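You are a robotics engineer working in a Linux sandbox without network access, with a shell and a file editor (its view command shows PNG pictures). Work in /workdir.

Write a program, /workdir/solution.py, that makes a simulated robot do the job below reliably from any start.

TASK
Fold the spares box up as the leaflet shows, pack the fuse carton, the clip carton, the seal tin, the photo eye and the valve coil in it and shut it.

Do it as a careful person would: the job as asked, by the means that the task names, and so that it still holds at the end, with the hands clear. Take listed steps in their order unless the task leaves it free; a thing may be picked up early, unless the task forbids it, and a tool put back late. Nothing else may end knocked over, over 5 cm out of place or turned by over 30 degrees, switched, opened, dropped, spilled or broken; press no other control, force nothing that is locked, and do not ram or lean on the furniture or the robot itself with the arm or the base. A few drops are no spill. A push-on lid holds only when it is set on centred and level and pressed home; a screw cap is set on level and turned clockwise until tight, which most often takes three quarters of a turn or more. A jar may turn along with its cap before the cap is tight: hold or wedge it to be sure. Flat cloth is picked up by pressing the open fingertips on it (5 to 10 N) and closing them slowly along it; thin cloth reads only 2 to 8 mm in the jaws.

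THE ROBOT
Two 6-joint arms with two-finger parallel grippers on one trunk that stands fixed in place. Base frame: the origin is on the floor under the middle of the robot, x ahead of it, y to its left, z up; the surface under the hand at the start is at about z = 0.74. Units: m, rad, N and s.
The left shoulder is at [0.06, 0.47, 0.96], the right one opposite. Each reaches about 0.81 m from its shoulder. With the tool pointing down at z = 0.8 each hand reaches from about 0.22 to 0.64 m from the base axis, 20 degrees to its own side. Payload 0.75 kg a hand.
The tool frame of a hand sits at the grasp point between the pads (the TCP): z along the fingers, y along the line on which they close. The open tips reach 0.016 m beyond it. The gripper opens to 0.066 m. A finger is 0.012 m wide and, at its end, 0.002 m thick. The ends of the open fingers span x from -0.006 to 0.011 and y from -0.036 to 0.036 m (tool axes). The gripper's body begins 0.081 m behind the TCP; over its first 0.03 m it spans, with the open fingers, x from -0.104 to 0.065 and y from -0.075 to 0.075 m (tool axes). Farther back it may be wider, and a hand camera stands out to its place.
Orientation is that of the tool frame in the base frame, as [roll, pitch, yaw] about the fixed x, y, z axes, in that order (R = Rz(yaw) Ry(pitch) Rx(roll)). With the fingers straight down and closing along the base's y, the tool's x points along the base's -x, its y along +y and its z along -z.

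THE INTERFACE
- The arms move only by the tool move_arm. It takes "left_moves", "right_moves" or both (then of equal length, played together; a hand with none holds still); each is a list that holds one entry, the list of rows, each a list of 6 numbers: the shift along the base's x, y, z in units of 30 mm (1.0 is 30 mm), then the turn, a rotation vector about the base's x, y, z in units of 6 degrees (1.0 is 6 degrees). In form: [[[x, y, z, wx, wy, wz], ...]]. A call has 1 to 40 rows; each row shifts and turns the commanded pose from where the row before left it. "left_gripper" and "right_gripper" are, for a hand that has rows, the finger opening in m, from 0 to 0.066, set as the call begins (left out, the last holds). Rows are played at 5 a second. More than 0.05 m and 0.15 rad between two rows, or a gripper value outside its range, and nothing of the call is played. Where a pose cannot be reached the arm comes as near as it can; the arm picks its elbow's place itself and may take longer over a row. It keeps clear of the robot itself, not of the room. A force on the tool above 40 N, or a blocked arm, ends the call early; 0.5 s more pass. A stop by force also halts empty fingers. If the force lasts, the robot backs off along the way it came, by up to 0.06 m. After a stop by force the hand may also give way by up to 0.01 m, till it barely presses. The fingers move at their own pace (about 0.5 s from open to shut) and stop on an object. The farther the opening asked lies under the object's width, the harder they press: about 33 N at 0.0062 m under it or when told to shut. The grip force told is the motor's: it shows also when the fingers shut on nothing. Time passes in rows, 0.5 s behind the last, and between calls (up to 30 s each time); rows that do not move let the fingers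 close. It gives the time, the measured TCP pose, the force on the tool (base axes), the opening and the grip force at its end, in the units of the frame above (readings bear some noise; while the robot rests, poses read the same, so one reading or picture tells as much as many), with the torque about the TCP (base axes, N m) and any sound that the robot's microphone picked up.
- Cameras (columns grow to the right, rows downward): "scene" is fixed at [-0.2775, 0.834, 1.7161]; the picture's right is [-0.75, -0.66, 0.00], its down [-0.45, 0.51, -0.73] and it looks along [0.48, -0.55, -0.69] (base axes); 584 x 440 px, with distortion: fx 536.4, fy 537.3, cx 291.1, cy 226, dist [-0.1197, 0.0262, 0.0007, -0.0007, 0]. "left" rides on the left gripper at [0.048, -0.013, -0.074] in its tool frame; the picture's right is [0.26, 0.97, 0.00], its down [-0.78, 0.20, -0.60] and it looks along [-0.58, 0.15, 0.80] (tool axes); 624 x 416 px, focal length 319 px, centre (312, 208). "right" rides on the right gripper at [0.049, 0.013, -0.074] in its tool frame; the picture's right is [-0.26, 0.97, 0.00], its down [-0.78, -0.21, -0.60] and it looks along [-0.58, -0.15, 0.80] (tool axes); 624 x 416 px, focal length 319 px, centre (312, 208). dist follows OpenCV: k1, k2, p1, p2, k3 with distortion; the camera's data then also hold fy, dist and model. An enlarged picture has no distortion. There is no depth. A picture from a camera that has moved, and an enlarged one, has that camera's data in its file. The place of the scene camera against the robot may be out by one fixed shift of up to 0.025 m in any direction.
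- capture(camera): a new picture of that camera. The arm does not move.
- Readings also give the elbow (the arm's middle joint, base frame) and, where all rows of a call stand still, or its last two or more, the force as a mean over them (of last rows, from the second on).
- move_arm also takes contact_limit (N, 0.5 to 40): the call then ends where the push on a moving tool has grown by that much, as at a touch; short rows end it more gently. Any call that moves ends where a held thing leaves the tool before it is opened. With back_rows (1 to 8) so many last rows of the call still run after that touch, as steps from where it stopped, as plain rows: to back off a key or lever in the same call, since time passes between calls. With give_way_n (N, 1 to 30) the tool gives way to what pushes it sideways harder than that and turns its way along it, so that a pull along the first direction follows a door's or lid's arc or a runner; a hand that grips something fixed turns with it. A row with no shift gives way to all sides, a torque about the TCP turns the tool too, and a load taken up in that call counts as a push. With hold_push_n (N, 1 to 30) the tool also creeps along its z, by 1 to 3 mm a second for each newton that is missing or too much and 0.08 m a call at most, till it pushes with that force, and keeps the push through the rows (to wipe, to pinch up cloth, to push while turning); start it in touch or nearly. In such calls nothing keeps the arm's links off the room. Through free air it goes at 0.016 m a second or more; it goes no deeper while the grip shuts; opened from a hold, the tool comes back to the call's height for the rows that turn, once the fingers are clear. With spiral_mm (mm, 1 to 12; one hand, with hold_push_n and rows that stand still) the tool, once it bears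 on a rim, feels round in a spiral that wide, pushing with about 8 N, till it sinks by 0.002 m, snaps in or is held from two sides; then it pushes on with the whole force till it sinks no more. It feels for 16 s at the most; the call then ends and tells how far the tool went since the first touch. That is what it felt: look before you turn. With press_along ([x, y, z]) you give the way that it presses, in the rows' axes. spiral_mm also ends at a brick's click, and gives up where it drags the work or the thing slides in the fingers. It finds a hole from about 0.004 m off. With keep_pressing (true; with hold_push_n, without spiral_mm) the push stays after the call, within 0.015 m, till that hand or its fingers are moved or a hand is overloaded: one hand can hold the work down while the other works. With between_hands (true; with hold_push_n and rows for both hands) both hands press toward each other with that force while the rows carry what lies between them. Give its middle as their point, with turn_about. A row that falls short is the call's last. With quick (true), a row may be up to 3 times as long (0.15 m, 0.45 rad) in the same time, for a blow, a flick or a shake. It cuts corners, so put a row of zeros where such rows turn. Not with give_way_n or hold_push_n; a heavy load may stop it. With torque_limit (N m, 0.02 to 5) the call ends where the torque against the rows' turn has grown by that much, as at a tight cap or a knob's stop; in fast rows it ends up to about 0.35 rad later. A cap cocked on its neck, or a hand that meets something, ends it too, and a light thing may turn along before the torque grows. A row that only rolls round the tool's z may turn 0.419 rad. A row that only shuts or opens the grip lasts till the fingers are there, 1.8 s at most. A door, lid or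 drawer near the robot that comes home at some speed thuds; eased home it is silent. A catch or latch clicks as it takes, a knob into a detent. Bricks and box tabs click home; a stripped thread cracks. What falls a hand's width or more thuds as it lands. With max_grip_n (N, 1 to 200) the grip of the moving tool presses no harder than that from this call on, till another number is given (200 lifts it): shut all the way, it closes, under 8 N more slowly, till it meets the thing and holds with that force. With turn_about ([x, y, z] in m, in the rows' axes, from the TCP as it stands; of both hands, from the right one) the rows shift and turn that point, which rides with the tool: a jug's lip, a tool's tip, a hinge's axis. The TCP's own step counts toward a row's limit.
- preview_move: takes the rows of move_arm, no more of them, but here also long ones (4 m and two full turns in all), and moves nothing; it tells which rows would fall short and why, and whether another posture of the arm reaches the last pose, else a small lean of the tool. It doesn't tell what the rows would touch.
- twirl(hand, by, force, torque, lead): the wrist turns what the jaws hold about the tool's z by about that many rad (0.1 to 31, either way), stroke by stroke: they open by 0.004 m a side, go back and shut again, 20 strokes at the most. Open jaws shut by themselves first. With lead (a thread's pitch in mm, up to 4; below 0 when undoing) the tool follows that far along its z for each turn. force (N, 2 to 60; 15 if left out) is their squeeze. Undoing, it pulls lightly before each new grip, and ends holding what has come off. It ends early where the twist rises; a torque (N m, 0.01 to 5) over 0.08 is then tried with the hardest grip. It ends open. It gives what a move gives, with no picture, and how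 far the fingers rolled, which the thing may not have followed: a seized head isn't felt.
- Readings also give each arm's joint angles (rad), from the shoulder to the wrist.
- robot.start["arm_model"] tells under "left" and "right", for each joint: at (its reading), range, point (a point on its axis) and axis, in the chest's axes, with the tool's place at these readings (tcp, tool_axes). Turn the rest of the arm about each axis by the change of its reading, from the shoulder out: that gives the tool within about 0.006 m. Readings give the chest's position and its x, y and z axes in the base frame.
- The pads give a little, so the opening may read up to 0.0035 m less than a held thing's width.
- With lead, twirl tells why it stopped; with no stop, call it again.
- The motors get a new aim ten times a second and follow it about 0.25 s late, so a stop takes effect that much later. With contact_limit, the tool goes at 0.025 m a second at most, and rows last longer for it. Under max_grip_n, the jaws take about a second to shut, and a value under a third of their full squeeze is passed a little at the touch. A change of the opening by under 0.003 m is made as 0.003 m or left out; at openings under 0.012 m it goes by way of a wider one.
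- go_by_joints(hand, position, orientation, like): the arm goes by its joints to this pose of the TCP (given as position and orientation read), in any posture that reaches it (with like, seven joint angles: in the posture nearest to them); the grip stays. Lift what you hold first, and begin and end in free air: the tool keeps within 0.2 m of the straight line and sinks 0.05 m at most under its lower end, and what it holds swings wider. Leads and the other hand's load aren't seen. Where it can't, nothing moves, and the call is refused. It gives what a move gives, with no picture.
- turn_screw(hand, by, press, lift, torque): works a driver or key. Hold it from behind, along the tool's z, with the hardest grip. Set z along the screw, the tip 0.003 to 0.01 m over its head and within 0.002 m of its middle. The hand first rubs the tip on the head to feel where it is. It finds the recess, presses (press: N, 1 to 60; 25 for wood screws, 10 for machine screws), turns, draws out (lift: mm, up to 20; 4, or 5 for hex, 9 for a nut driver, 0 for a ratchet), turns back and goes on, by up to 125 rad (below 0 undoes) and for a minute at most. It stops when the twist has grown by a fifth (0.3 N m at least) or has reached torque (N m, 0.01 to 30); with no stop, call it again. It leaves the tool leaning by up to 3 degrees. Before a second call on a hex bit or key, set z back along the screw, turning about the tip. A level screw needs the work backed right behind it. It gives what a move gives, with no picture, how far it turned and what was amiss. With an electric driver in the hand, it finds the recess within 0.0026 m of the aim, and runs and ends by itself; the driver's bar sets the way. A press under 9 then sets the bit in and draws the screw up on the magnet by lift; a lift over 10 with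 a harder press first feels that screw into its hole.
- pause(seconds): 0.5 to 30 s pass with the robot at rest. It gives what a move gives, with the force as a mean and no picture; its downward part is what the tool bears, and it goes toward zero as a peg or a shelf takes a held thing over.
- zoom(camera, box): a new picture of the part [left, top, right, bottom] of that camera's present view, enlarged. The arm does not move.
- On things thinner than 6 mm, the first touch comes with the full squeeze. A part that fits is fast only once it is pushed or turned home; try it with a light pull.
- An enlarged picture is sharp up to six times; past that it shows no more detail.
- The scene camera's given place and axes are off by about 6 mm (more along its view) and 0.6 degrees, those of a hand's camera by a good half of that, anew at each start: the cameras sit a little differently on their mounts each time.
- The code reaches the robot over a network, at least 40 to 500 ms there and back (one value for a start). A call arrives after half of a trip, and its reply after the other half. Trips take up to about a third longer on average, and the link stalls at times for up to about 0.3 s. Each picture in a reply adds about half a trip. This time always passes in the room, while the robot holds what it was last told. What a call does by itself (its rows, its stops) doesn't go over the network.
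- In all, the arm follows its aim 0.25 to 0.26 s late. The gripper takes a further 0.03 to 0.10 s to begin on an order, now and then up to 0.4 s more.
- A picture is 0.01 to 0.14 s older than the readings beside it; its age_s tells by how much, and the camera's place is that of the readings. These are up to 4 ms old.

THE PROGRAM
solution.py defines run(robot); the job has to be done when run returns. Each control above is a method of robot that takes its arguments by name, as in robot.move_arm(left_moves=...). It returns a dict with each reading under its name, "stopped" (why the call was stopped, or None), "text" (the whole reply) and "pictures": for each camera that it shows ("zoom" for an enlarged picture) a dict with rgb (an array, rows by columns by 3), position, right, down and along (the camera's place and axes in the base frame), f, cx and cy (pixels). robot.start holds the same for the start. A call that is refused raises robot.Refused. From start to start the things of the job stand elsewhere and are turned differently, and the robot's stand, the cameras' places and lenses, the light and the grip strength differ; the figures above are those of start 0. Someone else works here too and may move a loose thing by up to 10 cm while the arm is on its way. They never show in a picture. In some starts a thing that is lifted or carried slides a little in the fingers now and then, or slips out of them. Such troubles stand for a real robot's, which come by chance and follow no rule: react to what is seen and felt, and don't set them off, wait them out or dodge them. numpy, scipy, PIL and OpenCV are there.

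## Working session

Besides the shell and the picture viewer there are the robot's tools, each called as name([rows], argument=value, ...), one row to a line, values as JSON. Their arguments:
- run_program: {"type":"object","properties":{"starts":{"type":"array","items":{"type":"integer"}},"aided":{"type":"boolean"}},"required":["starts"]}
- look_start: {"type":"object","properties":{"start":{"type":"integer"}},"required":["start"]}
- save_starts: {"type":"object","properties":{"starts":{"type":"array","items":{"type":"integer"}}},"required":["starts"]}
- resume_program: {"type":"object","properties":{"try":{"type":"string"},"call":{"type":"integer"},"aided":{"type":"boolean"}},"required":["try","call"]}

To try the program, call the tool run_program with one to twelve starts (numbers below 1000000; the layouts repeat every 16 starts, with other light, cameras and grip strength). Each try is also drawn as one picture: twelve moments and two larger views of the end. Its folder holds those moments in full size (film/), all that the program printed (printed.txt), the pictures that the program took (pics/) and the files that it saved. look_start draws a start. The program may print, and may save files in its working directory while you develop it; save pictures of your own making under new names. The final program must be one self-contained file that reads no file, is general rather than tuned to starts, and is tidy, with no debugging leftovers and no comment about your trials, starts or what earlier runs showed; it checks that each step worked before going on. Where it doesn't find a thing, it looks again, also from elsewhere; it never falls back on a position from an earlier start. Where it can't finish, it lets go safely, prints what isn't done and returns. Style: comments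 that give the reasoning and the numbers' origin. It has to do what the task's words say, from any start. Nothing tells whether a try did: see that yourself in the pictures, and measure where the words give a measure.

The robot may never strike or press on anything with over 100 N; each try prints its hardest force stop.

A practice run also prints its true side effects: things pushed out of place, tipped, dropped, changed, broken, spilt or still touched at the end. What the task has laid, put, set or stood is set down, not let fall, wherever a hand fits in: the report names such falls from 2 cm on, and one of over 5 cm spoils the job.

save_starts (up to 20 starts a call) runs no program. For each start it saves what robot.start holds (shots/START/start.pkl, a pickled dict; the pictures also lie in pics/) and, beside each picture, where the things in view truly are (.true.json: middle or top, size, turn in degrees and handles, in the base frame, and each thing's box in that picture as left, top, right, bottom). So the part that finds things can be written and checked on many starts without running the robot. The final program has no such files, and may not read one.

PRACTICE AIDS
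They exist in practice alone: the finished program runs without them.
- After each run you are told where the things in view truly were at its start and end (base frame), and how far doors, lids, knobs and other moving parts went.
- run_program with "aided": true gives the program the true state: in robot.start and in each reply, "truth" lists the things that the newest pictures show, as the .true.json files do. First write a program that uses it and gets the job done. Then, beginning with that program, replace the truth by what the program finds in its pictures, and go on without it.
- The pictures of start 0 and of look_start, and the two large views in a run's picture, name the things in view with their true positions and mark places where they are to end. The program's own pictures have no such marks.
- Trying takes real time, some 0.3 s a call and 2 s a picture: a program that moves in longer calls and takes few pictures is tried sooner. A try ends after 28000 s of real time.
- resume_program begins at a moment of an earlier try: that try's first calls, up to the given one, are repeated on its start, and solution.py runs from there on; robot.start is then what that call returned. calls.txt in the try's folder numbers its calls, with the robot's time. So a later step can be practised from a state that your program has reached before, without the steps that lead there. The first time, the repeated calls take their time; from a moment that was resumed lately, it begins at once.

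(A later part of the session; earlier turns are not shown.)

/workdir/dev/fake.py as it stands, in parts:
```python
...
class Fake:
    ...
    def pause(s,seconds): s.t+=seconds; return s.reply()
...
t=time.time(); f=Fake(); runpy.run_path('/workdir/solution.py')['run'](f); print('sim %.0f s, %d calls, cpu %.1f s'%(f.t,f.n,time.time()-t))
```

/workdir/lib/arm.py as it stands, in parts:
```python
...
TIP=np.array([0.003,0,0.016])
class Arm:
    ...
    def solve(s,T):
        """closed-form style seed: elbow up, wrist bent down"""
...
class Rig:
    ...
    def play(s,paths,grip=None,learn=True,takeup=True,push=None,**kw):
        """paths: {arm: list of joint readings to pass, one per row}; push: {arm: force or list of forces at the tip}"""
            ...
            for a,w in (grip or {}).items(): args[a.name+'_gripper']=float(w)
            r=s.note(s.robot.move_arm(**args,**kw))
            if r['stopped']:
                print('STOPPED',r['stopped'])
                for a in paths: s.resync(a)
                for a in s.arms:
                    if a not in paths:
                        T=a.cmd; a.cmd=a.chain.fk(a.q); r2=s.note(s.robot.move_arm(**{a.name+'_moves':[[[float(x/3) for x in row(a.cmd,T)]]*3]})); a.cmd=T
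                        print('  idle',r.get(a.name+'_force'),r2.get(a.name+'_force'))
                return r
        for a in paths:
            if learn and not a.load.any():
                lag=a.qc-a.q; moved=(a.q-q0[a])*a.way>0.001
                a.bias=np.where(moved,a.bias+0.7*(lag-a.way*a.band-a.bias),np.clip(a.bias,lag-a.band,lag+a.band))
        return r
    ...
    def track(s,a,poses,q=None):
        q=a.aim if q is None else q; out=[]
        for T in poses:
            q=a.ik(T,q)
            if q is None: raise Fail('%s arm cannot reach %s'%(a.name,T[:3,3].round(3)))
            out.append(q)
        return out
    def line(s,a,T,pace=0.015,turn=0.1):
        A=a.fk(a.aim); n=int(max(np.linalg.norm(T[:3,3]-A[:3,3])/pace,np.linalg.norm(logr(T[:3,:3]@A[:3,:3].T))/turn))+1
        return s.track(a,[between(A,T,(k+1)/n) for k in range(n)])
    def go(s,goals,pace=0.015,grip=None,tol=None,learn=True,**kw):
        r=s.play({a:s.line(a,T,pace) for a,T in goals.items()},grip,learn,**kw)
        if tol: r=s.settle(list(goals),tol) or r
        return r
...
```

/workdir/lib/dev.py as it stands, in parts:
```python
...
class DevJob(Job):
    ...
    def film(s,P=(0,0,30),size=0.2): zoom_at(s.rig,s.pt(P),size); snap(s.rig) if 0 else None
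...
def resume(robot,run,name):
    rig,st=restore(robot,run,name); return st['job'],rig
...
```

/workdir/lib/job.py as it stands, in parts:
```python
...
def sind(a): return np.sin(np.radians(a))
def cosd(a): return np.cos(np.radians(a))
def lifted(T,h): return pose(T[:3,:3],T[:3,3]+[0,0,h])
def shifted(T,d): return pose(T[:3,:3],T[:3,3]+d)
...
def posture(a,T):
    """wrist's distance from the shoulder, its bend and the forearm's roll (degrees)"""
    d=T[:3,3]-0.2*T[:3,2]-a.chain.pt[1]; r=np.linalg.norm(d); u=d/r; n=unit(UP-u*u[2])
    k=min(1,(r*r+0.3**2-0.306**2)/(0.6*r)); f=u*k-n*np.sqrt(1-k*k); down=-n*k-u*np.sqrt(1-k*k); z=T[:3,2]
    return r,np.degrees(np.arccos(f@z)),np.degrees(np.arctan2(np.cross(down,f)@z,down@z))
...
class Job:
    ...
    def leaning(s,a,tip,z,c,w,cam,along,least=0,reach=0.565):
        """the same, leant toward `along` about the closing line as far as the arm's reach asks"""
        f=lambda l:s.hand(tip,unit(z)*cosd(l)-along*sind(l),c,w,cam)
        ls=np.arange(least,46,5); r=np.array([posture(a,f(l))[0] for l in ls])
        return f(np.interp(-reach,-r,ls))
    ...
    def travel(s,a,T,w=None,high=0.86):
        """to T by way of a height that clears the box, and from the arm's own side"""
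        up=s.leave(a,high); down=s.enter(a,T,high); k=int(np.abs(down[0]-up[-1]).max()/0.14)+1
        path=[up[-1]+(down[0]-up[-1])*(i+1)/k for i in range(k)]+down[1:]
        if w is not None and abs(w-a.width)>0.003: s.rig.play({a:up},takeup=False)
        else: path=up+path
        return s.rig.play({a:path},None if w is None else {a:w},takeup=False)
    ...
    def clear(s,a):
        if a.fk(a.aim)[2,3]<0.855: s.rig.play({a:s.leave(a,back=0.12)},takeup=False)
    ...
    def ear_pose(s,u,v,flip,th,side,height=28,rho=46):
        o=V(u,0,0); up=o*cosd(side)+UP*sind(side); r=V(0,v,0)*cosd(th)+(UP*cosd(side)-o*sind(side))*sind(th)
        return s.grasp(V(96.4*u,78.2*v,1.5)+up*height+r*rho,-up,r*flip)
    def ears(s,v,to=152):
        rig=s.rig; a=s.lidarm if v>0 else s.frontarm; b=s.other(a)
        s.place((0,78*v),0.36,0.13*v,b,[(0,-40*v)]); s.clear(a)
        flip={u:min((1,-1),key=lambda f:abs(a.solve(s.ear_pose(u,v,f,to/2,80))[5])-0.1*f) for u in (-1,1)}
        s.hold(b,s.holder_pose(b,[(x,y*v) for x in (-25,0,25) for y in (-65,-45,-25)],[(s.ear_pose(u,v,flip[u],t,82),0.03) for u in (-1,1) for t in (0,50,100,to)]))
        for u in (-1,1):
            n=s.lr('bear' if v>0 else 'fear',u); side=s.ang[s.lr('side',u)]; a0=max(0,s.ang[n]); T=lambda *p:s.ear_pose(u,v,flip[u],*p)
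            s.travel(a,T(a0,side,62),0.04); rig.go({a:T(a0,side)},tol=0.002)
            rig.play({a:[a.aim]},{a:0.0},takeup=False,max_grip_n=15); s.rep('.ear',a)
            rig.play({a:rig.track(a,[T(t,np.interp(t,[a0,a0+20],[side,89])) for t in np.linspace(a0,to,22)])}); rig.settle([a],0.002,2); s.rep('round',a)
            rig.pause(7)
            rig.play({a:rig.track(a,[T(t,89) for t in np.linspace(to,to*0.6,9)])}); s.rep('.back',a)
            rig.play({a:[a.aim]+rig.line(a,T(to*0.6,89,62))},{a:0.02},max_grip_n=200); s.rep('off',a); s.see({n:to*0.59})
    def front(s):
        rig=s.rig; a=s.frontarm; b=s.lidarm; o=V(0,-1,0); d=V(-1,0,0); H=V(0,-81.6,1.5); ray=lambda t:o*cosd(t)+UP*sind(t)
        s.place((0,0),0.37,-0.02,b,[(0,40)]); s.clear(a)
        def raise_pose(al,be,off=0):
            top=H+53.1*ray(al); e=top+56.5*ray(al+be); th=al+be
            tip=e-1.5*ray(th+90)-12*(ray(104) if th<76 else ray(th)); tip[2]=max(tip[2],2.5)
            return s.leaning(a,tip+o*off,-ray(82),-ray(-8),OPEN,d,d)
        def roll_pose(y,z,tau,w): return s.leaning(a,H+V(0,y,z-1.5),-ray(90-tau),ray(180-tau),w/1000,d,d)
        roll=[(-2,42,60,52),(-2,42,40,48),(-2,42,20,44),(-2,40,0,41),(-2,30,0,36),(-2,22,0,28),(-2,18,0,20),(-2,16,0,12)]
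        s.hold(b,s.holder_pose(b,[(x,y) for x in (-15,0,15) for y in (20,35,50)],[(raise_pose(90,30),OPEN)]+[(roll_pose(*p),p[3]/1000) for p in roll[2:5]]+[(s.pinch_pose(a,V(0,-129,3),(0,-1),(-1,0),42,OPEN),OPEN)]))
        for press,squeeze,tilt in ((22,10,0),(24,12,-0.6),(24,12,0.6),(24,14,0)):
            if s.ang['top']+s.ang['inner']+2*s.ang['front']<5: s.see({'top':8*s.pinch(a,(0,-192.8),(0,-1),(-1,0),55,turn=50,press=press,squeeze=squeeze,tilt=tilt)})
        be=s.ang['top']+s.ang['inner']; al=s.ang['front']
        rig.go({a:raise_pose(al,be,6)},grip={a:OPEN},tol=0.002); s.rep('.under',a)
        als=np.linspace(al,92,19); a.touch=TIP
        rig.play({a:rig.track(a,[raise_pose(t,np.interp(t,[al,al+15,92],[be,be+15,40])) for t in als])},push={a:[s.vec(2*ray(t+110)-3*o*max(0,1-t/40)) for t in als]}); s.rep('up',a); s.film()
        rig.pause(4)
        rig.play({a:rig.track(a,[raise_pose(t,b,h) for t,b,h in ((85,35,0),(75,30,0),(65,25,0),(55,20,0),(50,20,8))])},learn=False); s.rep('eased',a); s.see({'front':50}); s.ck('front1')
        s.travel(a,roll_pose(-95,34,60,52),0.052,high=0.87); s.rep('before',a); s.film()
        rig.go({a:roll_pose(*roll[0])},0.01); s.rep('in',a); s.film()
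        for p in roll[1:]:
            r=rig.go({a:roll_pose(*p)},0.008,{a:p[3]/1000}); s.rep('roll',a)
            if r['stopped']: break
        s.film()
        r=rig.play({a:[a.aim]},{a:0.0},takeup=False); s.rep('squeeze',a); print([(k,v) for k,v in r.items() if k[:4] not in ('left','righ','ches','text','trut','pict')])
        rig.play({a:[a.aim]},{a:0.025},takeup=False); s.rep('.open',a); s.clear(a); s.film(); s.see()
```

```bash
cd /workdir && cat > solution.py <<'E'
import sys; sys.path.insert(0,'/workdir')
from lib.dev import *
def run(robot):
    j,rig=resume(robot,'037_start2','sides')
    j.ears(-1); j.ears(1); j.ck('bears'); j.front(); j.ck('front')
E
python dev/fake.py 2 | grep -E '!!|Err|sim|Fail'; ls runs | tail -8; cat runs/037_start2/printed.txt | cut -c1-200 | tail -60
```

```text
Err Fail('right arm cannot reach [ 0.288 -0.085  0.786]') [('run', 5), ('ears', 182), ('track', 107)]
034_start2
035_start2
036_start2
037_start2
038_start0
038_start13
038_start4
038_start8
  holder margin 38 [ 1. 45.  4.] [ 0.52 52.43  5.01]
slid l [-1, 53, 4] w0/26 [-5, 7, 17] B=(400, -29, 741, 2, 0)
  holder margin 4 [14. 61.  5.] [ 0.45 24.31 73.05]
turn [65, 65, 64, 64, 64, 63, 62, 62] r [-139, -58, 31, -83, -58, 4] w62/12 [-9, -6, 32] sideL=36 B=(402, -30, 741, 2, 0)
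over r [-63, -56, 27, 2, -56, 36] w66/0 [-10, -11, 18] sideL=144 fearL=-17 bearL=-17 B=(403, -30, 741, 2, 0)
eased r [-114, -55, 38, -49, -55, 47] w66/0 [3, 6, -4] sideL=87 fearL=-15 bearL=-15
slid l [11, 64, 5] w0/25 [0, 1, 8] sideL=86 B=(359, -44, 741, 4, 0)
  holder margin 7 [-5. 62.  4.] [ 0.45 21.07  0.97]
turn [64, 64, 64, 63, 48] r [82, -57, 3, 128, -57, 15] w48/0 [1, -2, 21] sideR=2 B=(357, -47, 741, 2, 0)
turn [62, 62, 62, 61, 61, 60, 50] r [89, -61, 4, 136, -61, 22] w50/16 [12, 8, 22] sideR=25 B=(352, -50, 741, -1, 0)
over r [-1, -54, 37, 65, -54, 29] w66/0 [3, 1, 11] sideR=138 fearR=-5 bearR=-5 B=(349, -52, 741, -2, 0)
eased r [51, -56, 49, 116, -56, 40] w66/0 [-6, -6, 1] sideR=83 fearR=0 bearR=0
over r [0, -53, 37, 65, -54, 29] w66/0 [4, 2, 13] sideR=141 fearR=-10 bearR=-10
eased r [49, -56, 52, 114, -56, 43] w66/0 [-6, -5, 1] sideR=86 fearR=-8 bearR=-8
CKPT 037_start2 sides call 153 t 289.2
slid l [-10, 65, 4] w0/25 [-4, 3, 16] sideR=85 B=(360, -55, 741, -3, 0)
  holder margin 18 [21. 62.  4.] [ 0.49 32.99 24.26]
round r [-77, -40, 32] w2/16 [5, 9, -3] sideL=82 fearL=151 B=(360, -57, 741, -2, 0)
off r [-66, -88, 64, -66, -67, 64] w20/0 [0, 0, -4] sideL=83 fearL=89 B=(360, -59, 741, -1, 0)
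round r [78, -38, 30] w2/17 [-7, -8, 1] fearR=152
off r [62, -69, 66, 62, -89, 66] w20/0 [0, 1, -5] sideR=84 fearR=90
slid l [24, 66, 4] w0/26 [4, -4, 4] B=(369, 36, 741, 5, 0)
  holder margin 10 [  4. -64.   4.] [  0.49  40.31 -13.08]
round l [-78, 38, 31] w2/17 [-3, 5, 4] sideL=86 bearL=152 B=(369, 37, 741, 5, 0)
off l [-62, 69, 65, -62, 89, 65] w20/0 [2, -1, -4] sideL=85 bearL=90 B=(370, 37, 741, 5, 0)
round l [77, 39, 30] w2/17 [9, -9, -1] bearR=152 front=1
off l [64, 90, 68, 64, 70, 68] w20/0 [0, 0, -4] sideR=83 bearR=90
CKPT 037_start2 bears call 209 t None
slid r [-2, -66, 3] w0/26 [2, 2, 7] front=0 B=(371, -21, 741, 4, 0)
  holder margin 5 [ 5. 48.  4.] [ 0.44 23.4  51.61]
turn [66, 66, 65, 65, 64, 64, 63, 63, 59, 53] r [1, -139, 3, 1, -182, 35] w53/11 [-4, -13, 31] top=8 inner=33 B=(372, -24, 741, 4, 0)
STOPPED stopped in row 1 (right hand): the force on the tool passed its limit at 49 N (the readings are from after the stop); the commanded pose is now the measured one
  idle [-2.2, 2.1, 6.1] [-6.3, 10.8, 25.1]
up r [2, 12, 96, 2, -53, 87] w66/1 [-6, -11, 2] sideL=84 fearL=104 fearR=101 front=92 top=14 inner=31 B=(375, -26, 741, 4, 0)
eased r [2, -81, 92, 2, -146, 82] w66/0 [5, 5, -2] fearL=89 fearR=90 front=50 top=1 inner=15 B=(376, -26, 741, 4, 0)
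CKPT 037_start2 front1 call 247 t None
before r [-2, -149, 81, -2, -174, 36] w52/0 [-5, -1, 2] B=(376, -27, 741, 4, 0)
in r [4, -64, 82, 4, -90, 38] w51/0 [-4, -7, 4] fearL=108 fearR=105 front=92 top=11 inner=26
roll r [6, -50, 74, 6, -86, 44] w47/0 [1, -4, -1] sideR=82 fearL=122 fearR=126 front=94 top=28 inner=32
roll r [3, -42, 62, 3, -83, 46] w44/0 [-2, -6, 6] fearL=119 fearR=124 top=51
roll r [3, -42, 60, 4, -81, 60] w40/0 [-11, -18, 28] sideL=81 fearL=120 fearR=126 top=48 inner=37
STOPPED stopped in row 3 (right hand): the force on the tool passed its limit at 48 N (the readings are from after the stop); the commanded pose is now the measured one
  idle [-2.3, 1.6, 5.6] [-2.3, 4.5, 20.1]
roll r [4, -42, 61, 4, -77, 60] w35/0 [-2, -3, 4] sideR=81 fearL=119 fearR=122 top=49 inner=38 B=(377, -27, 741, 4, 0)
squeeze r [2, -57, 61] w0/25 [6, 7, 7] sideR=82 fearL=106 fearR=108 front=86 top=56 inner=37
[('stopped', None), ('clock', 511.5), ('stops so far', '2, the hardest at 49 N')]
CKPT 037_start2 front call 263 t None
```

```bash
cd /workdir && cat > /tmp/t.py <<'E'
import sys,pickle; sys.path.insert(0,'/workdir')
from lib.dev import *
rig,st,n=pickle.load(open('/workdir/runs/037_start2/sides.ckpt','rb')); j=st['job']; j.b=np.array([0.36,-0.055,-0.05])
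for v,a in ((-1,rig.R),(1,rig.L)):
  j.b[1]=0.052*v
  for u in (-1,1):
    for f in (1,-1):
        print(v,u,f,[None if (q:=a.solve(j.ear_pose(u,v,f,t,89))) is None else q[3:].round(2).tolist() for t in (0,76,152)],np.round(posture(a,j.ear_pose(u,v,f,0,89)),2))
print(rig.L.chain.lim)
E
python /tmp/t.py
```

```text
-1 -1 1 [[-0.07, 0.63, -0.47], [-0.07, 0.73, -1.85], None] [ 0.36 39.17  1.37]
-1 -1 -1 [[-0.07, 0.62, 2.66], [-0.06, 0.74, 1.27], [-0.06, 0.82, 0.06]] [ 0.35 38.6   1.38]
-1 1 1 [[-0.03, 0.95, -0.87], [-0.03, 0.92, 0.56], [-0.03, 1.07, 1.93]] [ 0.49 57.51 -0.75]
-1 1 -1 [[-0.03, 0.93, 2.26], [-0.03, 0.91, -2.57], [-0.03, 1.08, -1.2]] [ 0.49 56.92 -0.75]
1 -1 1 [[0.03, 0.71, -0.66], [0.03, 0.81, -2.02], [0.03, 0.87, 3.05]] [ 0.36 38.88 -1.26]
1 -1 -1 [[0.03, 0.7, 2.47], [0.04, 0.82, 1.11], [0.03, 0.88, -0.09]] [ 0.35 38.36 -1.26]
1 1 1 [[0.06, 1.09, -0.99], [0.07, 1.04, 0.43], [0.07, 1.2, 1.81]] [ 0.51 60.13  0.64]
1 1 -1 [[0.06, 1.08, 2.14], [0.07, 1.03, -2.7], [0.06, 1.2, -1.32]] [ 0.5  59.58  0.63]
[[-3.05433  3.05433]
 [-1.81514  1.22173]
 [ 0.03491  3.10669]
 [-3.05433  3.05433]
 [-1.8326   2.19911]
 [-3.05433  3.05433]]
```

```bash
cd /workdir && sed -n 182p lib/job.py | cut -c1-120; python dev/fake.py 2 | cut -c1-200; cat > /tmp/t.py <<'E'
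import sys,pickle; sys.path.insert(0,'/workdir')
from lib.dev import *
rig,st,n=pickle.load(open('/workdir/runs/037_start2/sides.ckpt','rb')); j=st['job']; j.b=np.array([0.36,-0.055,-0.05])
a=rig.R
for f in (1,-1): print(f,a.solve(j.ear_pose(-1,-1,f,76,80)))
E
python /tmp/t.py
```

```text
            rig.play({a:rig.track(a,[T(t,np.interp(t,[a0,a0+20],[side,89])) for t in np.linspace(a0,to,22)])}); rig.sett
slid l [-10, 65, 4] w0/0 0 
  holder margin 18 [21. 62.  4.] [ 0.49 32.98 24.27]
Err Fail('right arm cannot reach [ 0.288 -0.085  0.786]') [('run', 5), ('ears', 182), ('track', 107)]
1 [ 1.06192696  0.42491075  1.97245222 -0.29236872  0.63837995 -1.5988944 ]
-1 [ 1.04655262  0.42533197  1.96664024 -0.28691354  0.64110796  1.52249562]
```

```bash
cd /workdir && python - <<'E'
s=open('lib/job.py').read()
s=s.replace("abs(a.solve(s.ear_pose(u,v,f,to/2,80))[5])-0.1*f)","abs(a.solve(s.ear_pose(u,v,f,to/2,89))[5]))")
open('lib/job.py','w').write(s)
E
cat > solution.py <<'E'
import sys; sys.path.insert(0,'/workdir')
from lib.dev import *
def run(robot):
    j,rig=resume(robot,'037_start2','sides')
    j.ears(-1); j.ears(1); j.ck('bears'); j.front()
E
python - <<'E'
s=open('/workdir/lib/job.py').read()
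i=s.index("        be=s.ang['top']+s.ang['inner']; al=s.ang['front']")
s=s[:i]+"""        s.ck('pinched')
"""
open('/workdir/lib/job.py','w').write(s)
E
python dev/fake.py 2 | grep -E '!!|Err|sim|Fail'
```

```text
  !! hands 2
  !! hands 3
sim 168 s, 78 calls, cpu 3.4 s
```

resume_program(try="037_start2", call=153, aided=true)

```text
start 2: the program ran to its end; ended at 487 s after 85 calls; force stops 0; side effects: kit carton is still touched; picture: runs/039_start2/film.png
truly, at the start (base frame, m): spares box middle [0.397, -0.009, 0.741], turned 2.0 degrees; fuse carton middle [0.383, -0.287, 0.75], turned -97.0 degrees; spares box inside top [0.397, -0.008, 0.743], turned 2.0 degrees; clip carton middle [0.562, 0.375, 0.75], turned 79.0 degrees; seal tin middle [0.538, -0.311, 0.749], turned -177.0 degrees; photo eye middle [0.584, -0.224, 0.75], turned 178.0 degrees; valve coil middle [0.451, 0.382, 0.751], turned 46.0 degrees; spares box left front ear middle [0.279, -0.122, 0.741], turned to -0.0 degrees (shut 90.0, open 0.0); spares box wall top middle [0.403, -0.147, 0.741], turned to -0.0 degrees (shut 90.0, open 0.0); spares box front wall middle [0.402, -0.117, 0.741], turned to -0.0 degrees (shut 90.0, open 0.0); spares box inner wall middle [0.404, -0.177, 0.741], turned to -0.0 degrees (shut 90.0, open 0.0); spares box left back ear middle [0.27, 0.093, 0.741], turned to 0.0 degrees (shut 90.0, open 0.0); spares box left side middle [0.274, -0.014, 0.741], turned to 0.0 degrees (shut 90.0, open 0.0); spares box back wall middle [0.393, 0.099, 0.741], turned to -0.0 degrees (shut 90.0, open 0.0); spares box left lid wing middle [0.276, 0.2, 0.741], turned to 0.0 degrees (shut 90.0, open 0.0); spares box lid middle [0.388, 0.202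, 0.741], turned to 0.0 degrees (shut 90.0, open 0.0)
truly, at the end (base frame, m): spares box middle [0.372, -0.027, 0.741], turned 2.0 degrees; fuse carton middle [0.383, -0.287, 0.75], turned -97.0 degrees; clip carton middle [0.562, 0.375, 0.75], turned 79.0 degrees; seal tin middle [0.538, -0.311, 0.749], turned -177.0 degrees; photo eye middle [0.584, -0.224, 0.75], turned 178.0 degrees; valve coil middle [0.453, 0.384, 0.751], turned 43.0 degrees; spares box inner wall middle [0.379, -0.194, 0.747], turned to 12.4 degrees (shut 90.0, open 0.0); spares box wall top middle [0.377, -0.165, 0.742], turned to 0.1 degrees (shut 90.0, open 0.0); spares box back wall middle [0.368, 0.081, 0.742], turned to 0.0 degrees (shut 90.0, open 0.0); spares box front wall middle [0.376, -0.135, 0.742], turned to -0.0 degrees (shut 90.0, open 0.0); spares box right back ear middle [0.439, 0.054, 0.771], turned to 90.1 degrees (shut 90.0, open 0.0); spares box right front ear middle [0.445, -0.102, 0.771], turned to 89.9 degrees (shut 90.0, open 0.0); spares box left front ear middle [0.307, -0.108, 0.769], turned to 89.6 degrees (shut 90.0, open 0.0); spares box right side middle [0.472, -0.023, 0.768], turned to 83.8 degrees (shut 90.0, open 0.0); spares box left side middle [0.275, -0.031, 0.768], turned to 87.2 degrees (shut 90.0, open 0.0); spares box lid middle [0.364, 0.184, 0.742], turned to -0.1 degrees (shut 90.0, open 0.0)
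truly, parts that move: spares box left front ear turns from 90 (shut) to 0 (open) degrees: -0 at the start, -34 to 152.1 on the way, 89.6 at the end; spares box wall top turns from 90 (shut) to 0 (open) degrees: -0 at the start, -0.4 to 14.6 on the way, 0.1 at the end; spares box front wall turns from 90 (shut) to 0 (open) degrees: -0 at the start, -0.1 to 0.7 on the way, -0 at the end; spares box inner wall turns from 90 (shut) to 0 (open) degrees: -0 at the start, -0.2 to 32.6 on the way, 12.4 at the end; spares box left back ear turns from 90 (shut) to 0 (open) degrees: 0 at the start, -34 to 152.3 on the way, 90.4 at the end; spares box left side turns from 90 (shut) to 0 (open) degrees: 0 at the start, 0 to 148.4 on the way, 87.2 at the end; spares box back wall turns from 90 (shut) to 0 (open) degrees: -0 at the start, -1 to 0.3 on the way, 0 at the end; spares box left lid wing turns from 90 (shut) to 0 (open) degrees: 0 at the start, 0 to 0 on the way, 0 at the end
slid l [-10, 65, 4] w0/26 [-4, 3, 17] sideR=85 B=(360, -55, 741, -3, 0)
  holder margin 12 [21. 43.  4.] [ 0.48 27.42 41.26]
round r [-75, -36, 30] w2/17 [1, 1, 4] sideL=88 fearL=152 B=(361, -55, 741, -2, 0)
off r [-56, -68, 61, -55, -88, 62] w20/0 [1, -1, -5] sideL=87 fearL=90
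round r [76, -39, 28] w2/17 [-7, -7, 1] sideR=89 fearR=152
off r [52, -66, 64, 52, -86, 64] w20/0 [0, 1, -4] sideR=86 fearR=90
slid l [27, 46, 4] w0/26 [2, 0, 6] sideR=85 B=(360, 41, 741, 2, 0)
  holder margin 5 [  5. -44.   4.] [  0.46  25.45 -45.9 ]
round l [-73, 40, 30] w2/17 [-2, 6, 4] sideL=89 bearL=152 B=(361, 43, 741, 2, 0)
off l [-57, 84, 63, -58, 64, 63] w20/0 [1, 0, -4] sideL=87 bearL=91
round l [73, 38, 28] w3/16 [-4, 3, -9] sideR=84 bearR=151 B=(360, 44, 742, 2, 0)
off l [56, 87, 68, 56, 67, 68] w20/0 [0, 0, -3] bearR=90 front=1 B=(361, 44, 741, 2, 0)
CKPT 039_start2 bears call 207 t None
slid r [-2, -48, 4] w0/24 [2, 3, 4] front=0 B=(368, -22, 741, 2, 0)
  holder margin 6 [ 5. 49.  4.] [ 0.44 23.47 51.38]
turn [66, 66, 65, 65, 64, 64, 63, 61, 56, 53] r [0, -138, 4, 0, -181, 35] w53/11 [-5, -13, 27] bearL=90 top=8 inner=33 B=(369, -25, 741, 2, 0)
STOPPED stopped in row 2 (right hand): the held thing left the tool; the commanded pose is now the measured one
  idle [-1.8, 2.3, 4.2] [-4.9, 9.1, 24.4]
CKPT 039_start2 pinched call 238 t None
```

```bash
cd /workdir
cat > solution.py <<'E'
import sys; sys.path.insert(0,'/workdir')
from lib.dev import *
def run(robot):
    s,rig=resume(robot,'039_start2','pinched')
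    a=s.frontarm; b=s.lidarm; o=V(0,-1,0); d=V(-1,0,0); H=V(0,-81.6,1.5); ray=lambda t:o*cosd(t)+UP*sind(t)
    def on_inner(al,be,r): return H+53.1*ray(al)+6.8*ray(al+be*0.45)+r*ray(al+be)-1.5*ray(al+be+90)
    def raise_pose(al,be,off=0):
        th=al+be; tip=on_inner(al,be,51.3)-10*(ray(104) if th<76 else ray(th)); tip[2]=max(tip[2],2.5)
        return s.leaning(a,tip+o*off,-ray(82),-ray(-8),OPEN,d,d)
    rig.go({a:raise_pose(0,12,6)},grip={a:OPEN},tol=0.002); s.rep('under',a); a.touch=TIP
    way=[(0,12),(15,27),(35,32),(55,38),(66,48),(70,60),(72,72),(72,84),(72,95)]
    for p,q in zip(way,way[1:]):
        ps=np.linspace(p,q,5)[1:]
        rig.play({a:rig.track(a,[raise_pose(*t) for t in ps])},push={a:[s.vec(2*ray(sum(t)+90)-3*o*max(0,1-t[0]/40)) for t in ps]}); s.rep('up %s'%(q,),a)
        rig.pause(1.5)
    s.film(); rig.pause(5); s.rep('held',a)
    rig.play({a:rig.track(a,[raise_pose(*t) for t in np.linspace((72,95),(40,45),6)])},learn=False); s.rep('eased',a); s.see(); s.film(); s.ck('front1')
E
python dev/fake.py 2 | grep -E '!!|Err|sim|Fail'
```

```text
sim 33 s, 22 calls, cpu 0.2 s
```

resume_program(try="039_start2", call=238, aided=true)

```text
start 2: the program ran to its end; ended at 526 s after 23 calls; force stops 0; side effects: kit carton is still touched; picture: runs/040_start2/film.png
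truly, at the start (base frame, m): spares box middle [0.397, -0.009, 0.741], turned 2.0 degrees; fuse carton middle [0.383, -0.287, 0.75], turned -97.0 degrees; spares box inside top [0.397, -0.008, 0.743], turned 2.0 degrees; clip carton middle [0.562, 0.375, 0.75], turned 79.0 degrees; seal tin middle [0.538, -0.311, 0.749], turned -177.0 degrees; photo eye middle [0.584, -0.224, 0.75], turned 178.0 degrees; valve coil middle [0.451, 0.382, 0.751], turned 46.0 degrees; spares box left front ear middle [0.279, -0.122, 0.741], turned to -0.0 degrees (shut 90.0, open 0.0); spares box wall top middle [0.403, -0.147, 0.741], turned to -0.0 degrees (shut 90.0, open 0.0); spares box front wall middle [0.402, -0.117, 0.741], turned to -0.0 degrees (shut 90.0, open 0.0); spares box inner wall middle [0.404, -0.177, 0.741], turned to -0.0 degrees (shut 90.0, open 0.0); spares box left back ear middle [0.27, 0.093, 0.741], turned to 0.0 degrees (shut 90.0, open 0.0); spares box left side middle [0.274, -0.014, 0.741], turned to 0.0 degrees (shut 90.0, open 0.0); spares box back wall middle [0.393, 0.099, 0.741], turned to -0.0 degrees (shut 90.0, open 0.0); spares box left lid wing middle [0.276, 0.2, 0.741], turned to 0.0 degrees (shut 90.0, open 0.0); spares box lid middle [0.388, 0.202, 0.741], turned to 0.0 degrees (shut 90.0, open 0.0)
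truly, at the end (base frame, m): spares box middle [0.374, -0.029, 0.741], turned 2.0 degrees; fuse carton middle [0.383, -0.287, 0.75], turned -97.0 degrees; spares box inside top [0.374, -0.027, 0.743], turned 2.0 degrees; clip carton middle [0.562, 0.375, 0.75], turned 79.0 degrees; seal tin middle [0.538, -0.311, 0.749], turned -177.0 degrees; photo eye middle [0.584, -0.224, 0.75], turned 178.0 degrees; valve coil middle [0.453, 0.384, 0.751], turned 43.0 degrees; spares box back wall middle [0.37, 0.079, 0.742], turned to 0.0 degrees (shut 90.0, open 0.0); spares box right back ear middle [0.441, 0.052, 0.771], turned to 90.1 degrees (shut 90.0, open 0.0); spares box right front ear middle [0.447, -0.105, 0.771], turned to 89.8 degrees (shut 90.0, open 0.0); spares box front wall middle [0.378, -0.137, 0.742], turned to 0.0 degrees (shut 90.0, open 0.0); spares box left front ear middle [0.308, -0.11, 0.769], turned to 89.6 degrees (shut 90.0, open 0.0); spares box wall top middle [0.379, -0.167, 0.742], turned to 0.2 degrees (shut 90.0, open 0.0); spares box inner wall middle [0.38, -0.196, 0.748], turned to 13.3 degrees (shut 90.0, open 0.0); spares box right side middle [0.473, -0.025, 0.768], turned to 83.8 degrees (shut 90.0, open 0.0); spares box left side middle [0.276, -0.032, 0.768], turned to 87.2 degrees (shut 90.0, open 0.0)
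truly, parts that move: spares box left front ear turns from 90 (shut) to 0 (open) degrees: -0 at the start, -15.1 to 152.1 on the way, 89.6 at the end; spares box wall top turns from 90 (shut) to 0 (open) degrees: -0 at the start, -1.5 to 14.6 on the way, 0.2 at the end; spares box front wall turns from 90 (shut) to 0 (open) degrees: -0 at the start, -0.1 to 0.7 on the way, 0 at the end; spares box inner wall turns from 90 (shut) to 0 (open) degrees: -0 at the start, -0.2 to 32.6 on the way, 13.3 at the end; spares box left back ear turns from 90 (shut) to 0 (open) degrees: 0 at the start, -15.1 to 152.3 on the way, 90.4 at the end; spares box left side turns from 90 (shut) to 0 (open) degrees: 0 at the start, 0 to 89.5 on the way, 87.2 at the end; spares box back wall turns from 90 (shut) to 0 (open) degrees: -0 at the start, -1 to 0.2 on the way, 0 at the end; spares box left lid wing turns from 90 (shut) to 0 (open) degrees: 0 at the start, 0 to 0 on the way, 0 at the end
under r [-1, -134, 12, -1, -199, 2] w66/0 [2, 2, 1] top=-2 inner=10 B=(372, -27, 741, 2, 0)
up (15, 27) r [-5, -107, 52, -3, -172, 43] w66/0 [0, 0, -4] top=0 inner=13 B=(373, -27, 741, 2, 0)
up (35, 32) r [-3, -82, 84, -2, -148, 75] w66/0 [0, 0, -4] 
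up (55, 38) r [-2, -44, 102, -2, -110, 93] w66/0 [-4, -5, 0] B=(373, -28, 741, 2, 0)
up (66, 48) r [-2, -18, 102, -2, -84, 93] w66/0 [-4, -6, 0] 
up (70, 60) r [-2, -6, 96, -1, -71, 88] w66/0 [-4, -6, 0] 
up (72, 72) r [-2, 3, 89, -2, -62, 80] w66/0 [-4, -6, 1] 
up (72, 84) r [0, 7, 81, 0, -58, 72] w66/0 [-5, -6, 1] 
up (72, 95) r [0, 10, 73, 0, -56, 65] w66/0 [-4, -5, 2] B=(373, -29, 741, 2, 0)
held r [0, 11, 73, 1, -54, 64] w66/0 [-2, -2, 1] B=(374, -29, 741, 2, 0)
eased r [2, -66, 90, 2, -131, 81] w66/0 [5, 6, -2] 
CKPT 040_start2 front1 call 261 t None
```

```bash
cd /workdir && python - <<'E'
s=open('/workdir/lib/arm.py').read()
s=s.replace("""                        print('  idle',r.get(a.name+'_force'),r2.get(a.name+'_force'))
                return r""","""                if 'left the tool' in r['stopped']:
                    k=min(range(len(path)),key=lambda k:sum(np.abs(p[min(k,len(p)-1)]-a.q).sum() for a,p in paths.items()))
                    return s.play({a:p[min(k,len(p)-1):] for a,p in paths.items()},grip,learn,False,**kw)
                return r""")
open('/workdir/lib/arm.py','w').write(s)
E
cat > solution.py <<'E'
import sys; sys.path.insert(0,'/workdir')
from lib.dev import *
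def run(robot):
    s,rig=resume(robot,'039_start2','pinched')
    a=s.frontarm; b=s.lidarm; o=V(0,-1,0); d=V(-1,0,0); H=V(0,-81.6,1.5); ray=lambda t:o*cosd(t)+UP*sind(t)
    def on_inner(al,be,r): return H+53.1*ray(al)+6.8*ray(al+be*0.45)+r*ray(al+be)-1.5*ray(al+be+90)
    def raise_pose(al,be,off=0):
        th=al+be; tilt=np.interp(th,[50,130],[38,8])
        tip=on_inner(al,be,51.3)-12*ray(max(th,84-tilt)); tip[2]=max(tip[2],2.5)
        return s.leaning(a,tip+o*off,-ray(90-tilt),-ray(-tilt),OPEN,d,d)
    rig.go({a:lifted(raise_pose(0,12,22),0.02)},grip={a:OPEN}); rig.go({a:raise_pose(0,12,18)},tol=0.002); s.rep('out',a)
    rig.go({a:raise_pose(0,12,0)},tol=0.002); s.rep('under',a); a.touch=TIP
    way=[(0,12),(15,27),(35,32),(55,38),(66,48),(70,60),(72,72),(72,84),(72,95)]
    for p,q in zip(way,way[1:]):
        ps=np.linspace(p,q,5)[1:]
        rig.play({a:rig.track(a,[raise_pose(*t) for t in ps])},push={a:[s.vec(2*ray(sum(t)+90)-2*o*max(0,1-t[0]/40)) for t in ps]}); s.rep('up %s'%(q,),a)
        rig.pause(1.5)
    s.film(); rig.pause(5); s.rep('held',a)
    rig.play({a:rig.track(a,[raise_pose(*t) for t in np.linspace((72,95),(40,45),6)])},learn=False); s.rep('eased',a); s.see(); s.film(); s.ck('front1')
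E
python dev/fake.py 2 | grep -E '!!|Err|sim|Fail'
```

```text
sim 36 s, 24 calls, cpu 0.3 s
```

resume_program(try="039_start2", call=238, aided=true)

```text
start 2: the program ran to its end; ended at 533 s after 30 calls; force stops 0; side effects: kit carton is still touched; picture: runs/041_start2/film.png
truly, at the start (base frame, m): spares box middle [0.397, -0.009, 0.741], turned 2.0 degrees; fuse carton middle [0.383, -0.287, 0.75], turned -97.0 degrees; spares box inside top [0.397, -0.008, 0.743], turned 2.0 degrees; clip carton middle [0.562, 0.375, 0.75], turned 79.0 degrees; seal tin middle [0.538, -0.311, 0.749], turned -177.0 degrees; photo eye middle [0.584, -0.224, 0.75], turned 178.0 degrees; valve coil middle [0.451, 0.382, 0.751], turned 46.0 degrees; spares box left front ear middle [0.279, -0.122, 0.741], turned to -0.0 degrees (shut 90.0, open 0.0); spares box wall top middle [0.403, -0.147, 0.741], turned to -0.0 degrees (shut 90.0, open 0.0); spares box front wall middle [0.402, -0.117, 0.741], turned to -0.0 degrees (shut 90.0, open 0.0); spares box inner wall middle [0.404, -0.177, 0.741], turned to -0.0 degrees (shut 90.0, open 0.0); spares box left back ear middle [0.27, 0.093, 0.741], turned to 0.0 degrees (shut 90.0, open 0.0); spares box left side middle [0.274, -0.014, 0.741], turned to 0.0 degrees (shut 90.0, open 0.0); spares box back wall middle [0.393, 0.099, 0.741], turned to -0.0 degrees (shut 90.0, open 0.0); spares box left lid wing middle [0.276, 0.2, 0.741], turned to 0.0 degrees (shut 90.0, open 0.0); spares box lid middle [0.388, 0.202, 0.741], turned to 0.0 degrees (shut 90.0, open 0.0)
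truly, at the end (base frame, m): spares box middle [0.374, -0.028, 0.741], turned 2.0 degrees; fuse carton middle [0.384, -0.285, 0.75], turned -97.0 degrees; spares box inside top [0.374, -0.027, 0.743], turned 2.0 degrees; clip carton middle [0.562, 0.375, 0.75], turned 79.0 degrees; seal tin middle [0.538, -0.311, 0.749], turned -177.0 degrees; photo eye middle [0.584, -0.224, 0.75], turned 178.0 degrees; valve coil middle [0.453, 0.384, 0.751], turned 43.0 degrees; spares box inner wall middle [0.378, -0.14, 0.816], turned to 15.9 degrees (shut 90.0, open 0.0); spares box back wall middle [0.37, 0.08, 0.742], turned to 0.0 degrees (shut 90.0, open 0.0); spares box wall top middle [0.378, -0.143, 0.787], turned to 30.4 degrees (shut 90.0, open 0.0); spares box right back ear middle [0.441, 0.052, 0.771], turned to 90.1 degrees (shut 90.0, open 0.0); spares box left back ear middle [0.303, 0.047, 0.77], turned to 90.4 degrees (shut 90.0, open 0.0); spares box front wall middle [0.378, -0.126, 0.763], turned to 52.0 degrees (shut 90.0, open 0.0); spares box left front ear middle [0.308, -0.109, 0.77], turned to 90.0 degrees (shut 90.0, open 0.0); spares box right front ear middle [0.447, -0.104, 0.771], turned to 90.2 degrees (shut 90.0, open 0.0); spares box right side middle [0.473, -0.025, 0.768], turned to 83.9 degrees (shut 90.0, open 0.0)
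truly, parts that move: spares box left front ear turns from 90 (shut) to 0 (open) degrees: -0 at the start, -0 to 100.3 on the way, 90 at the end; spares box wall top turns from 90 (shut) to 0 (open) degrees: -0 at the start, -0 to 55.5 on the way, 30.4 at the end; spares box front wall turns from 90 (shut) to 0 (open) degrees: -0 at the start, -0 to 90.9 on the way, 52 at the end; spares box inner wall turns from 90 (shut) to 0 (open) degrees: -0 at the start, -0 to 32 on the way, 15.9 at the end; spares box left back ear turns from 90 (shut) to 0 (open) degrees: 0 at the start, 0 to 90.4 on the way, 90.4 at the end; spares box left side turns from 90 (shut) to 0 (open) degrees: 0 at the start, 0 to 87.2 on the way, 86.9 at the end; spares box back wall turns from 90 (shut) to 0 (open) degrees: -0 at the start, -0 to -0 on the way, 0 at the end; spares box left lid wing turns from 90 (shut) to 0 (open) degrees: 0 at the start, 0 to 0 on the way, 0 at the end
out r [-1, -148, 44, 0, -199, 4] w65/0 [2, 3, 11] top=0 inner=12 B=(373, -27, 741, 2, 0)
under r [4, -136, 42, 3, -188, 2] w66/0 [-5, -13, 15] B=(373, -28, 741, 2, 0)
up (15, 27) r [-12, -105, 80, -9, -157, 39] w66/0 [1, 0, -7] front=19 top=7 inner=22
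up (35, 32) r [-12, -79, 103, -9, -135, 68] w66/0 [0, -2, -6] front=43
up (55, 38) r [-12, -41, 109, -9, -102, 85] w66/0 [-4, -7, -1] front=69 top=6 inner=21
up (66, 48) r [-13, -15, 103, -9, -79, 87] w66/0 [-5, -7, 1] front=85 inner=20
up (70, 60) r [-12, 0, 92, -8, -65, 83] w66/0 [-5, -8, 3] fearR=91 front=90 top=11 inner=27
up (72, 72) r [-12, 7, 85, -8, -58, 77] w66/0 [-6, -10, 4] fearL=96 fearR=93 front=91 top=23 inner=32 B=(374, -28, 741, 2, 0)
up (72, 84) r [-12, 13, 79, -8, -52, 70] w66/0 [-5, -9, 6] fearR=94 top=40
up (72, 95) r [-11, 15, 71, -7, -50, 63] w66/0 [-4, -8, 5] fearL=97 fearR=96 top=53
held r [-11, 17, 71, -7, -49, 62] w66/0 [-4, -6, 4] fearL=100 top=56 inner=30
eased r [-10, -61, 103, -6, -121, 76] w66/0 [6, 4, -2] fearL=90 fearR=90 front=52 top=30 inner=16
CKPT 041_start2 front1 call 268 t None
```

```bash
cd /workdir
cat > solution.py <<'E'
import sys; sys.path.insert(0,'/workdir')
from lib.dev import *
def run(robot):
    s,rig=resume(robot,'041_start2','front1')
    a=s.frontarm; b=s.lidarm; o=V(0,-1,0); d=V(-1,0,0); H=V(0,-81.6,1.5); ray=lambda t:o*cosd(t)+UP*sind(t)
    def on_inner(al,be,r): return H+53.1*ray(al)+6.8*ray(al+min(90,be*0.62))+r*ray(al+be)-1.5*ray(al+be+90)
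    def roll_pose(al,be,tau,slack=0):
        B=on_inner(al,be,40); c=ray(180-tau); A=H-1.5*ray(al+90); w=(B-A)@ray(al+90)/(c@ray(al+90))
        return s.leaning(a,B-w*c,-ray(90-tau),c,(w+slack)/1000,d,d),(w+slack)/1000
    T,w=roll_pose(88,46,55,8); print(w)
    first=lambda y,z:shifted(T,s.vec((0,y,z))/1000)
    rig.play({a:rig.line(a,shifted(a.fk(a.aim),s.vec((0,-0.025,0))))}); s.travel(a,first(-45,-12),w,high=0.84); s.rep('before',a); s.film()
    rig.play({a:rig.line(a,first(-25,-9),0.01)}); s.rep('in',a)
    rig.play({a:rig.line(a,first(0,0),0.006)},push={a:s.vec((0,3,0))}); s.rep('in',a); s.film()
    for be,tau in ((60,44),(75,31),(90,18),(105,8),(120,0),(135,-4),(150,-7),(165,-10),(175,-10)):
        T,w=roll_pose(90,be,tau)
        r=rig.play({a:rig.line(a,T,0.006)},{a:w},push={a:s.vec((0,3,0))}); s.rep('roll %d'%be,a)
        if be in (90,135): s.film()
        if r['stopped']: break
    s.film(); s.ck('rolled')
    r=rig.play({a:[a.aim]},{a:0.0},takeup=False,push={a:s.vec((0,3,0))}); s.rep('squeeze',a); print([(k,v) for k,v in r.items() if k[:4] not in ('left','righ','ches','text','trut','pict')])
    rig.play({a:[a.aim]},{a:0.03},takeup=False); s.rep('open',a); s.clear(a); s.film(); s.see(); s.rep('clear',a); s.ck('front')
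E
python dev/fake.py 2 | cut -c1-100
```

```text
0.061967363031395405
  !! posture right [  0.36  48.76 -89.14] [ 0.47  0.55  2.07  1.53  0.8  -0.91]
before r [0, -94, 85, 0, -130, 34] w62/0 0 
  !! posture right [  0.37  47.3  -90.14] [ 0.52  0.56  2.04  1.55  0.78 -0.87]
in r [0, -74, 88, 0, -110, 37] w62/0 0 
  !! posture right [  0.38  45.43 -90.21] [ 0.58  0.56  1.99  1.55  0.75 -0.8 ]
in r [0, -49, 97, 0, -85, 46] w62/0 0 
roll 60 r [0, -44, 81, 0, -83, 43] w55/0 0 
roll 75 r [0, -38, 71, 0, -83, 44] w52/0 0 
roll 90 r [0, -36, 60, 0, -83, 45] w50/0 0 
roll 105 r [0, -36, 49, 0, -83, 42] w47/0 0 
roll 120 r [0, -40, 38, 0, -83, 38] w43/0 0 
roll 135 r [0, -46, 28, 0, -83, 31] w38/0 0 
roll 150 r [0, -54, 21, 0, -83, 24] w30/0 0 
roll 165 r [0, -63, 16, 0, -83, 20] w20/0 0 
roll 175 r [0, -70, 15, 0, -83, 17] w13/0 0 
CKPT fake_start2 rolled call 287 t 19.4
squeeze r [0, -76, 16] w0/0 0 
[('stopped', None), ('clock', 20.2)]
open r [0, -62, 13, 0, -91, 19] w30/0 0 
clear r [-2, -181, 102, -7, -210, 107] w30/0 0 
CKPT fake_start2 front call 292 t 23.2
sim 23 s, 24 calls, cpu 0.2 s
```

resume_program(try="041_start2", call=268, aided=true)

```text
start 2: the program ran to its end; ended at 559 s after 25 calls; force stops 1, the hardest at 55 N; side effects: kit carton is still touched; kit carton front is still touched; kit carton roll is still touched; kit carton inner is still touched; picture: runs/042_start2/film.png
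truly, at the start (base frame, m): spares box middle [0.397, -0.009, 0.741], turned 2.0 degrees; fuse carton middle [0.383, -0.287, 0.75], turned -97.0 degrees; spares box inside top [0.397, -0.008, 0.743], turned 2.0 degrees; clip carton middle [0.562, 0.375, 0.75], turned 79.0 degrees; seal tin middle [0.538, -0.311, 0.749], turned -177.0 degrees; photo eye middle [0.584, -0.224, 0.75], turned 178.0 degrees; valve coil middle [0.451, 0.382, 0.751], turned 46.0 degrees; spares box left front ear middle [0.279, -0.122, 0.741], turned to -0.0 degrees (shut 90.0, open 0.0); spares box wall top middle [0.403, -0.147, 0.741], turned to -0.0 degrees (shut 90.0, open 0.0); spares box front wall middle [0.402, -0.117, 0.741], turned to -0.0 degrees (shut 90.0, open 0.0); spares box inner wall middle [0.404, -0.177, 0.741], turned to -0.0 degrees (shut 90.0, open 0.0); spares box left back ear middle [0.27, 0.093, 0.741], turned to 0.0 degrees (shut 90.0, open 0.0); spares box left side middle [0.274, -0.014, 0.741], turned to 0.0 degrees (shut 90.0, open 0.0); spares box back wall middle [0.393, 0.099, 0.741], turned to -0.0 degrees (shut 90.0, open 0.0); spares box left lid wing middle [0.276, 0.2, 0.741], turned to 0.0 degrees (shut 90.0, open 0.0); spares box lid middle [0.388, 0.202, 0.741], turned to 0.0 degrees (shut 90.0, open 0.0)
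truly, at the end (base frame, m): spares box middle [0.375, -0.028, 0.742], turned 2.0 degrees; fuse carton middle [0.384, -0.285, 0.75], turned -97.0 degrees; spares box inside top [0.375, -0.026, 0.743], turned 2.0 degrees; clip carton middle [0.562, 0.375, 0.75], turned 79.0 degrees; seal tin middle [0.538, -0.311, 0.749], turned -177.0 degrees; photo eye middle [0.584, -0.224, 0.75], turned 178.0 degrees; valve coil middle [0.453, 0.384, 0.751], turned 43.0 degrees; spares box inner wall middle [0.378, -0.09, 0.796], turned to 88.7 degrees (shut 90.0, open 0.0); spares box wall top middle [0.379, -0.117, 0.798], turned to 20.2 degrees (shut 90.0, open 0.0); spares box front wall middle [0.379, -0.113, 0.768], turned to 81.3 degrees (shut 90.0, open 0.0); spares box back wall middle [0.371, 0.08, 0.741], turned to 0.0 degrees (shut 90.0, open 0.0); spares box right back ear middle [0.442, 0.053, 0.771], turned to 90.1 degrees (shut 90.0, open 0.0); spares box left back ear middle [0.302, 0.048, 0.771], turned to 90.3 degrees (shut 90.0, open 0.0); spares box right front ear middle [0.448, -0.104, 0.771], turned to 88.2 degrees (shut 90.0, open 0.0); spares box left front ear middle [0.308, -0.109, 0.771], turned to 88.2 degrees (shut 90.0, open 0.0); spares box right side middle [0.474, -0.024, 0.768], turned to 84.1 degrees (shut 90.0, open 0.0)
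truly, parts that move: spares box left front ear turns from 90 (shut) to 0 (open) degrees: -0 at the start, -0 to 119.3 on the way, 88.2 at the end; spares box wall top turns from 90 (shut) to 0 (open) degrees: -0 at the start, -0 to 55.5 on the way, 20.2 at the end; spares box front wall turns from 90 (shut) to 0 (open) degrees: -0 at the start, -0 to 92.4 on the way, 81.3 at the end; spares box inner wall turns from 90 (shut) to 0 (open) degrees: -0 at the start, -0 to 88.7 on the way, 88.7 at the end; spares box left back ear turns from 90 (shut) to 0 (open) degrees: 0 at the start, 0 to 90.4 on the way, 90.3 at the end; spares box left side turns from 90 (shut) to 0 (open) degrees: 0 at the start, 0 to 87.2 on the way, 86.9 at the end; spares box back wall turns from 90 (shut) to 0 (open) degrees: -0 at the start, -0 to -0 on the way, 0 at the end; spares box left lid wing turns from 90 (shut) to 0 (open) degrees: 0 at the start, 0 to 0 on the way, 0 at the end
0.061967363031395405
before r [-3, -92, 85, -3, -128, 34] w62/0 [-3, -2, 2] front=50 B=(374, -29, 741, 2, 0)
in r [0, -74, 86, 0, -110, 36] w62/0 [-4, -3, 3] front=51
in r [0, -47, 102, 1, -82, 50] w62/1 [0, -2, -1] fearL=93 fearR=91 front=89 top=19 inner=12 B=(374, -28, 741, 2, 0)
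roll 60 r [0, -39, 95, 1, -80, 54] w57/17 [-6, -11, 11] fearL=117 fearR=102 front=91 top=23 inner=16 B=(375, -28, 741, 2, 0)
roll 75 r [0, -31, 84, 1, -79, 54] w57/31 [-9, -13, 18] fearL=119 fearR=110 front=92 top=25 inner=27
roll 90 r [1, -26, 74, 2, -79, 55] w57/30 [-6, -10, 16] sideR=83 fearR=115 top=33 inner=33
roll 105 r [1, -23, 64, 2, -78, 54] w56/29 [-7, -10, 16] fearL=118 top=36 inner=41
roll 120 r [1, -24, 56, 2, -80, 54] w56/27 [-6, -8, 22] inner=50
roll 135 r [0, -24, 52, 1, -79, 54] w54/29 [-10, -11, 27] fearL=117 top=30 inner=61
roll 150 r [0, -26, 50, 1, -79, 54] w54/29 [-10, -12, 31] fearL=116 top=28 inner=65
roll 165 r [0, -27, 48, 0, -80, 54] w54/26 [-10, -9, 31] fearL=103 fearR=102 inner=68
roll 175 r [0, -28, 48, 0, -81, 54] w54/27 [-2, 4, 30] fearL=94 fearR=94 front=91 inner=69
CKPT 042_start2 rolled call 287 t 554.6
squeeze r [0, -28, 47, 0, -81, 54] w54/27 [-2, 3, 31] 
[('stopped', None), ('clock', 555.5)]
open r [0, -30, 47, 0, -82, 53] w52/31 [-4, 2, 32] fearL=90 fearR=90 front=89 top=24 inner=76
STOPPED stopped in row 2 (right hand): the force on the tool passed its limit at 55 N (the readings are from after the stop); the commanded pose is now the measured one
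clear r [-1, -40, 46, -1, -91, 52] w52/0 0 sideR=84 fearL=88 fearR=88 front=81 top=20 inner=89 B=(375, -28, 742, 2, 0)
CKPT 042_start2 front call 293 t None
```

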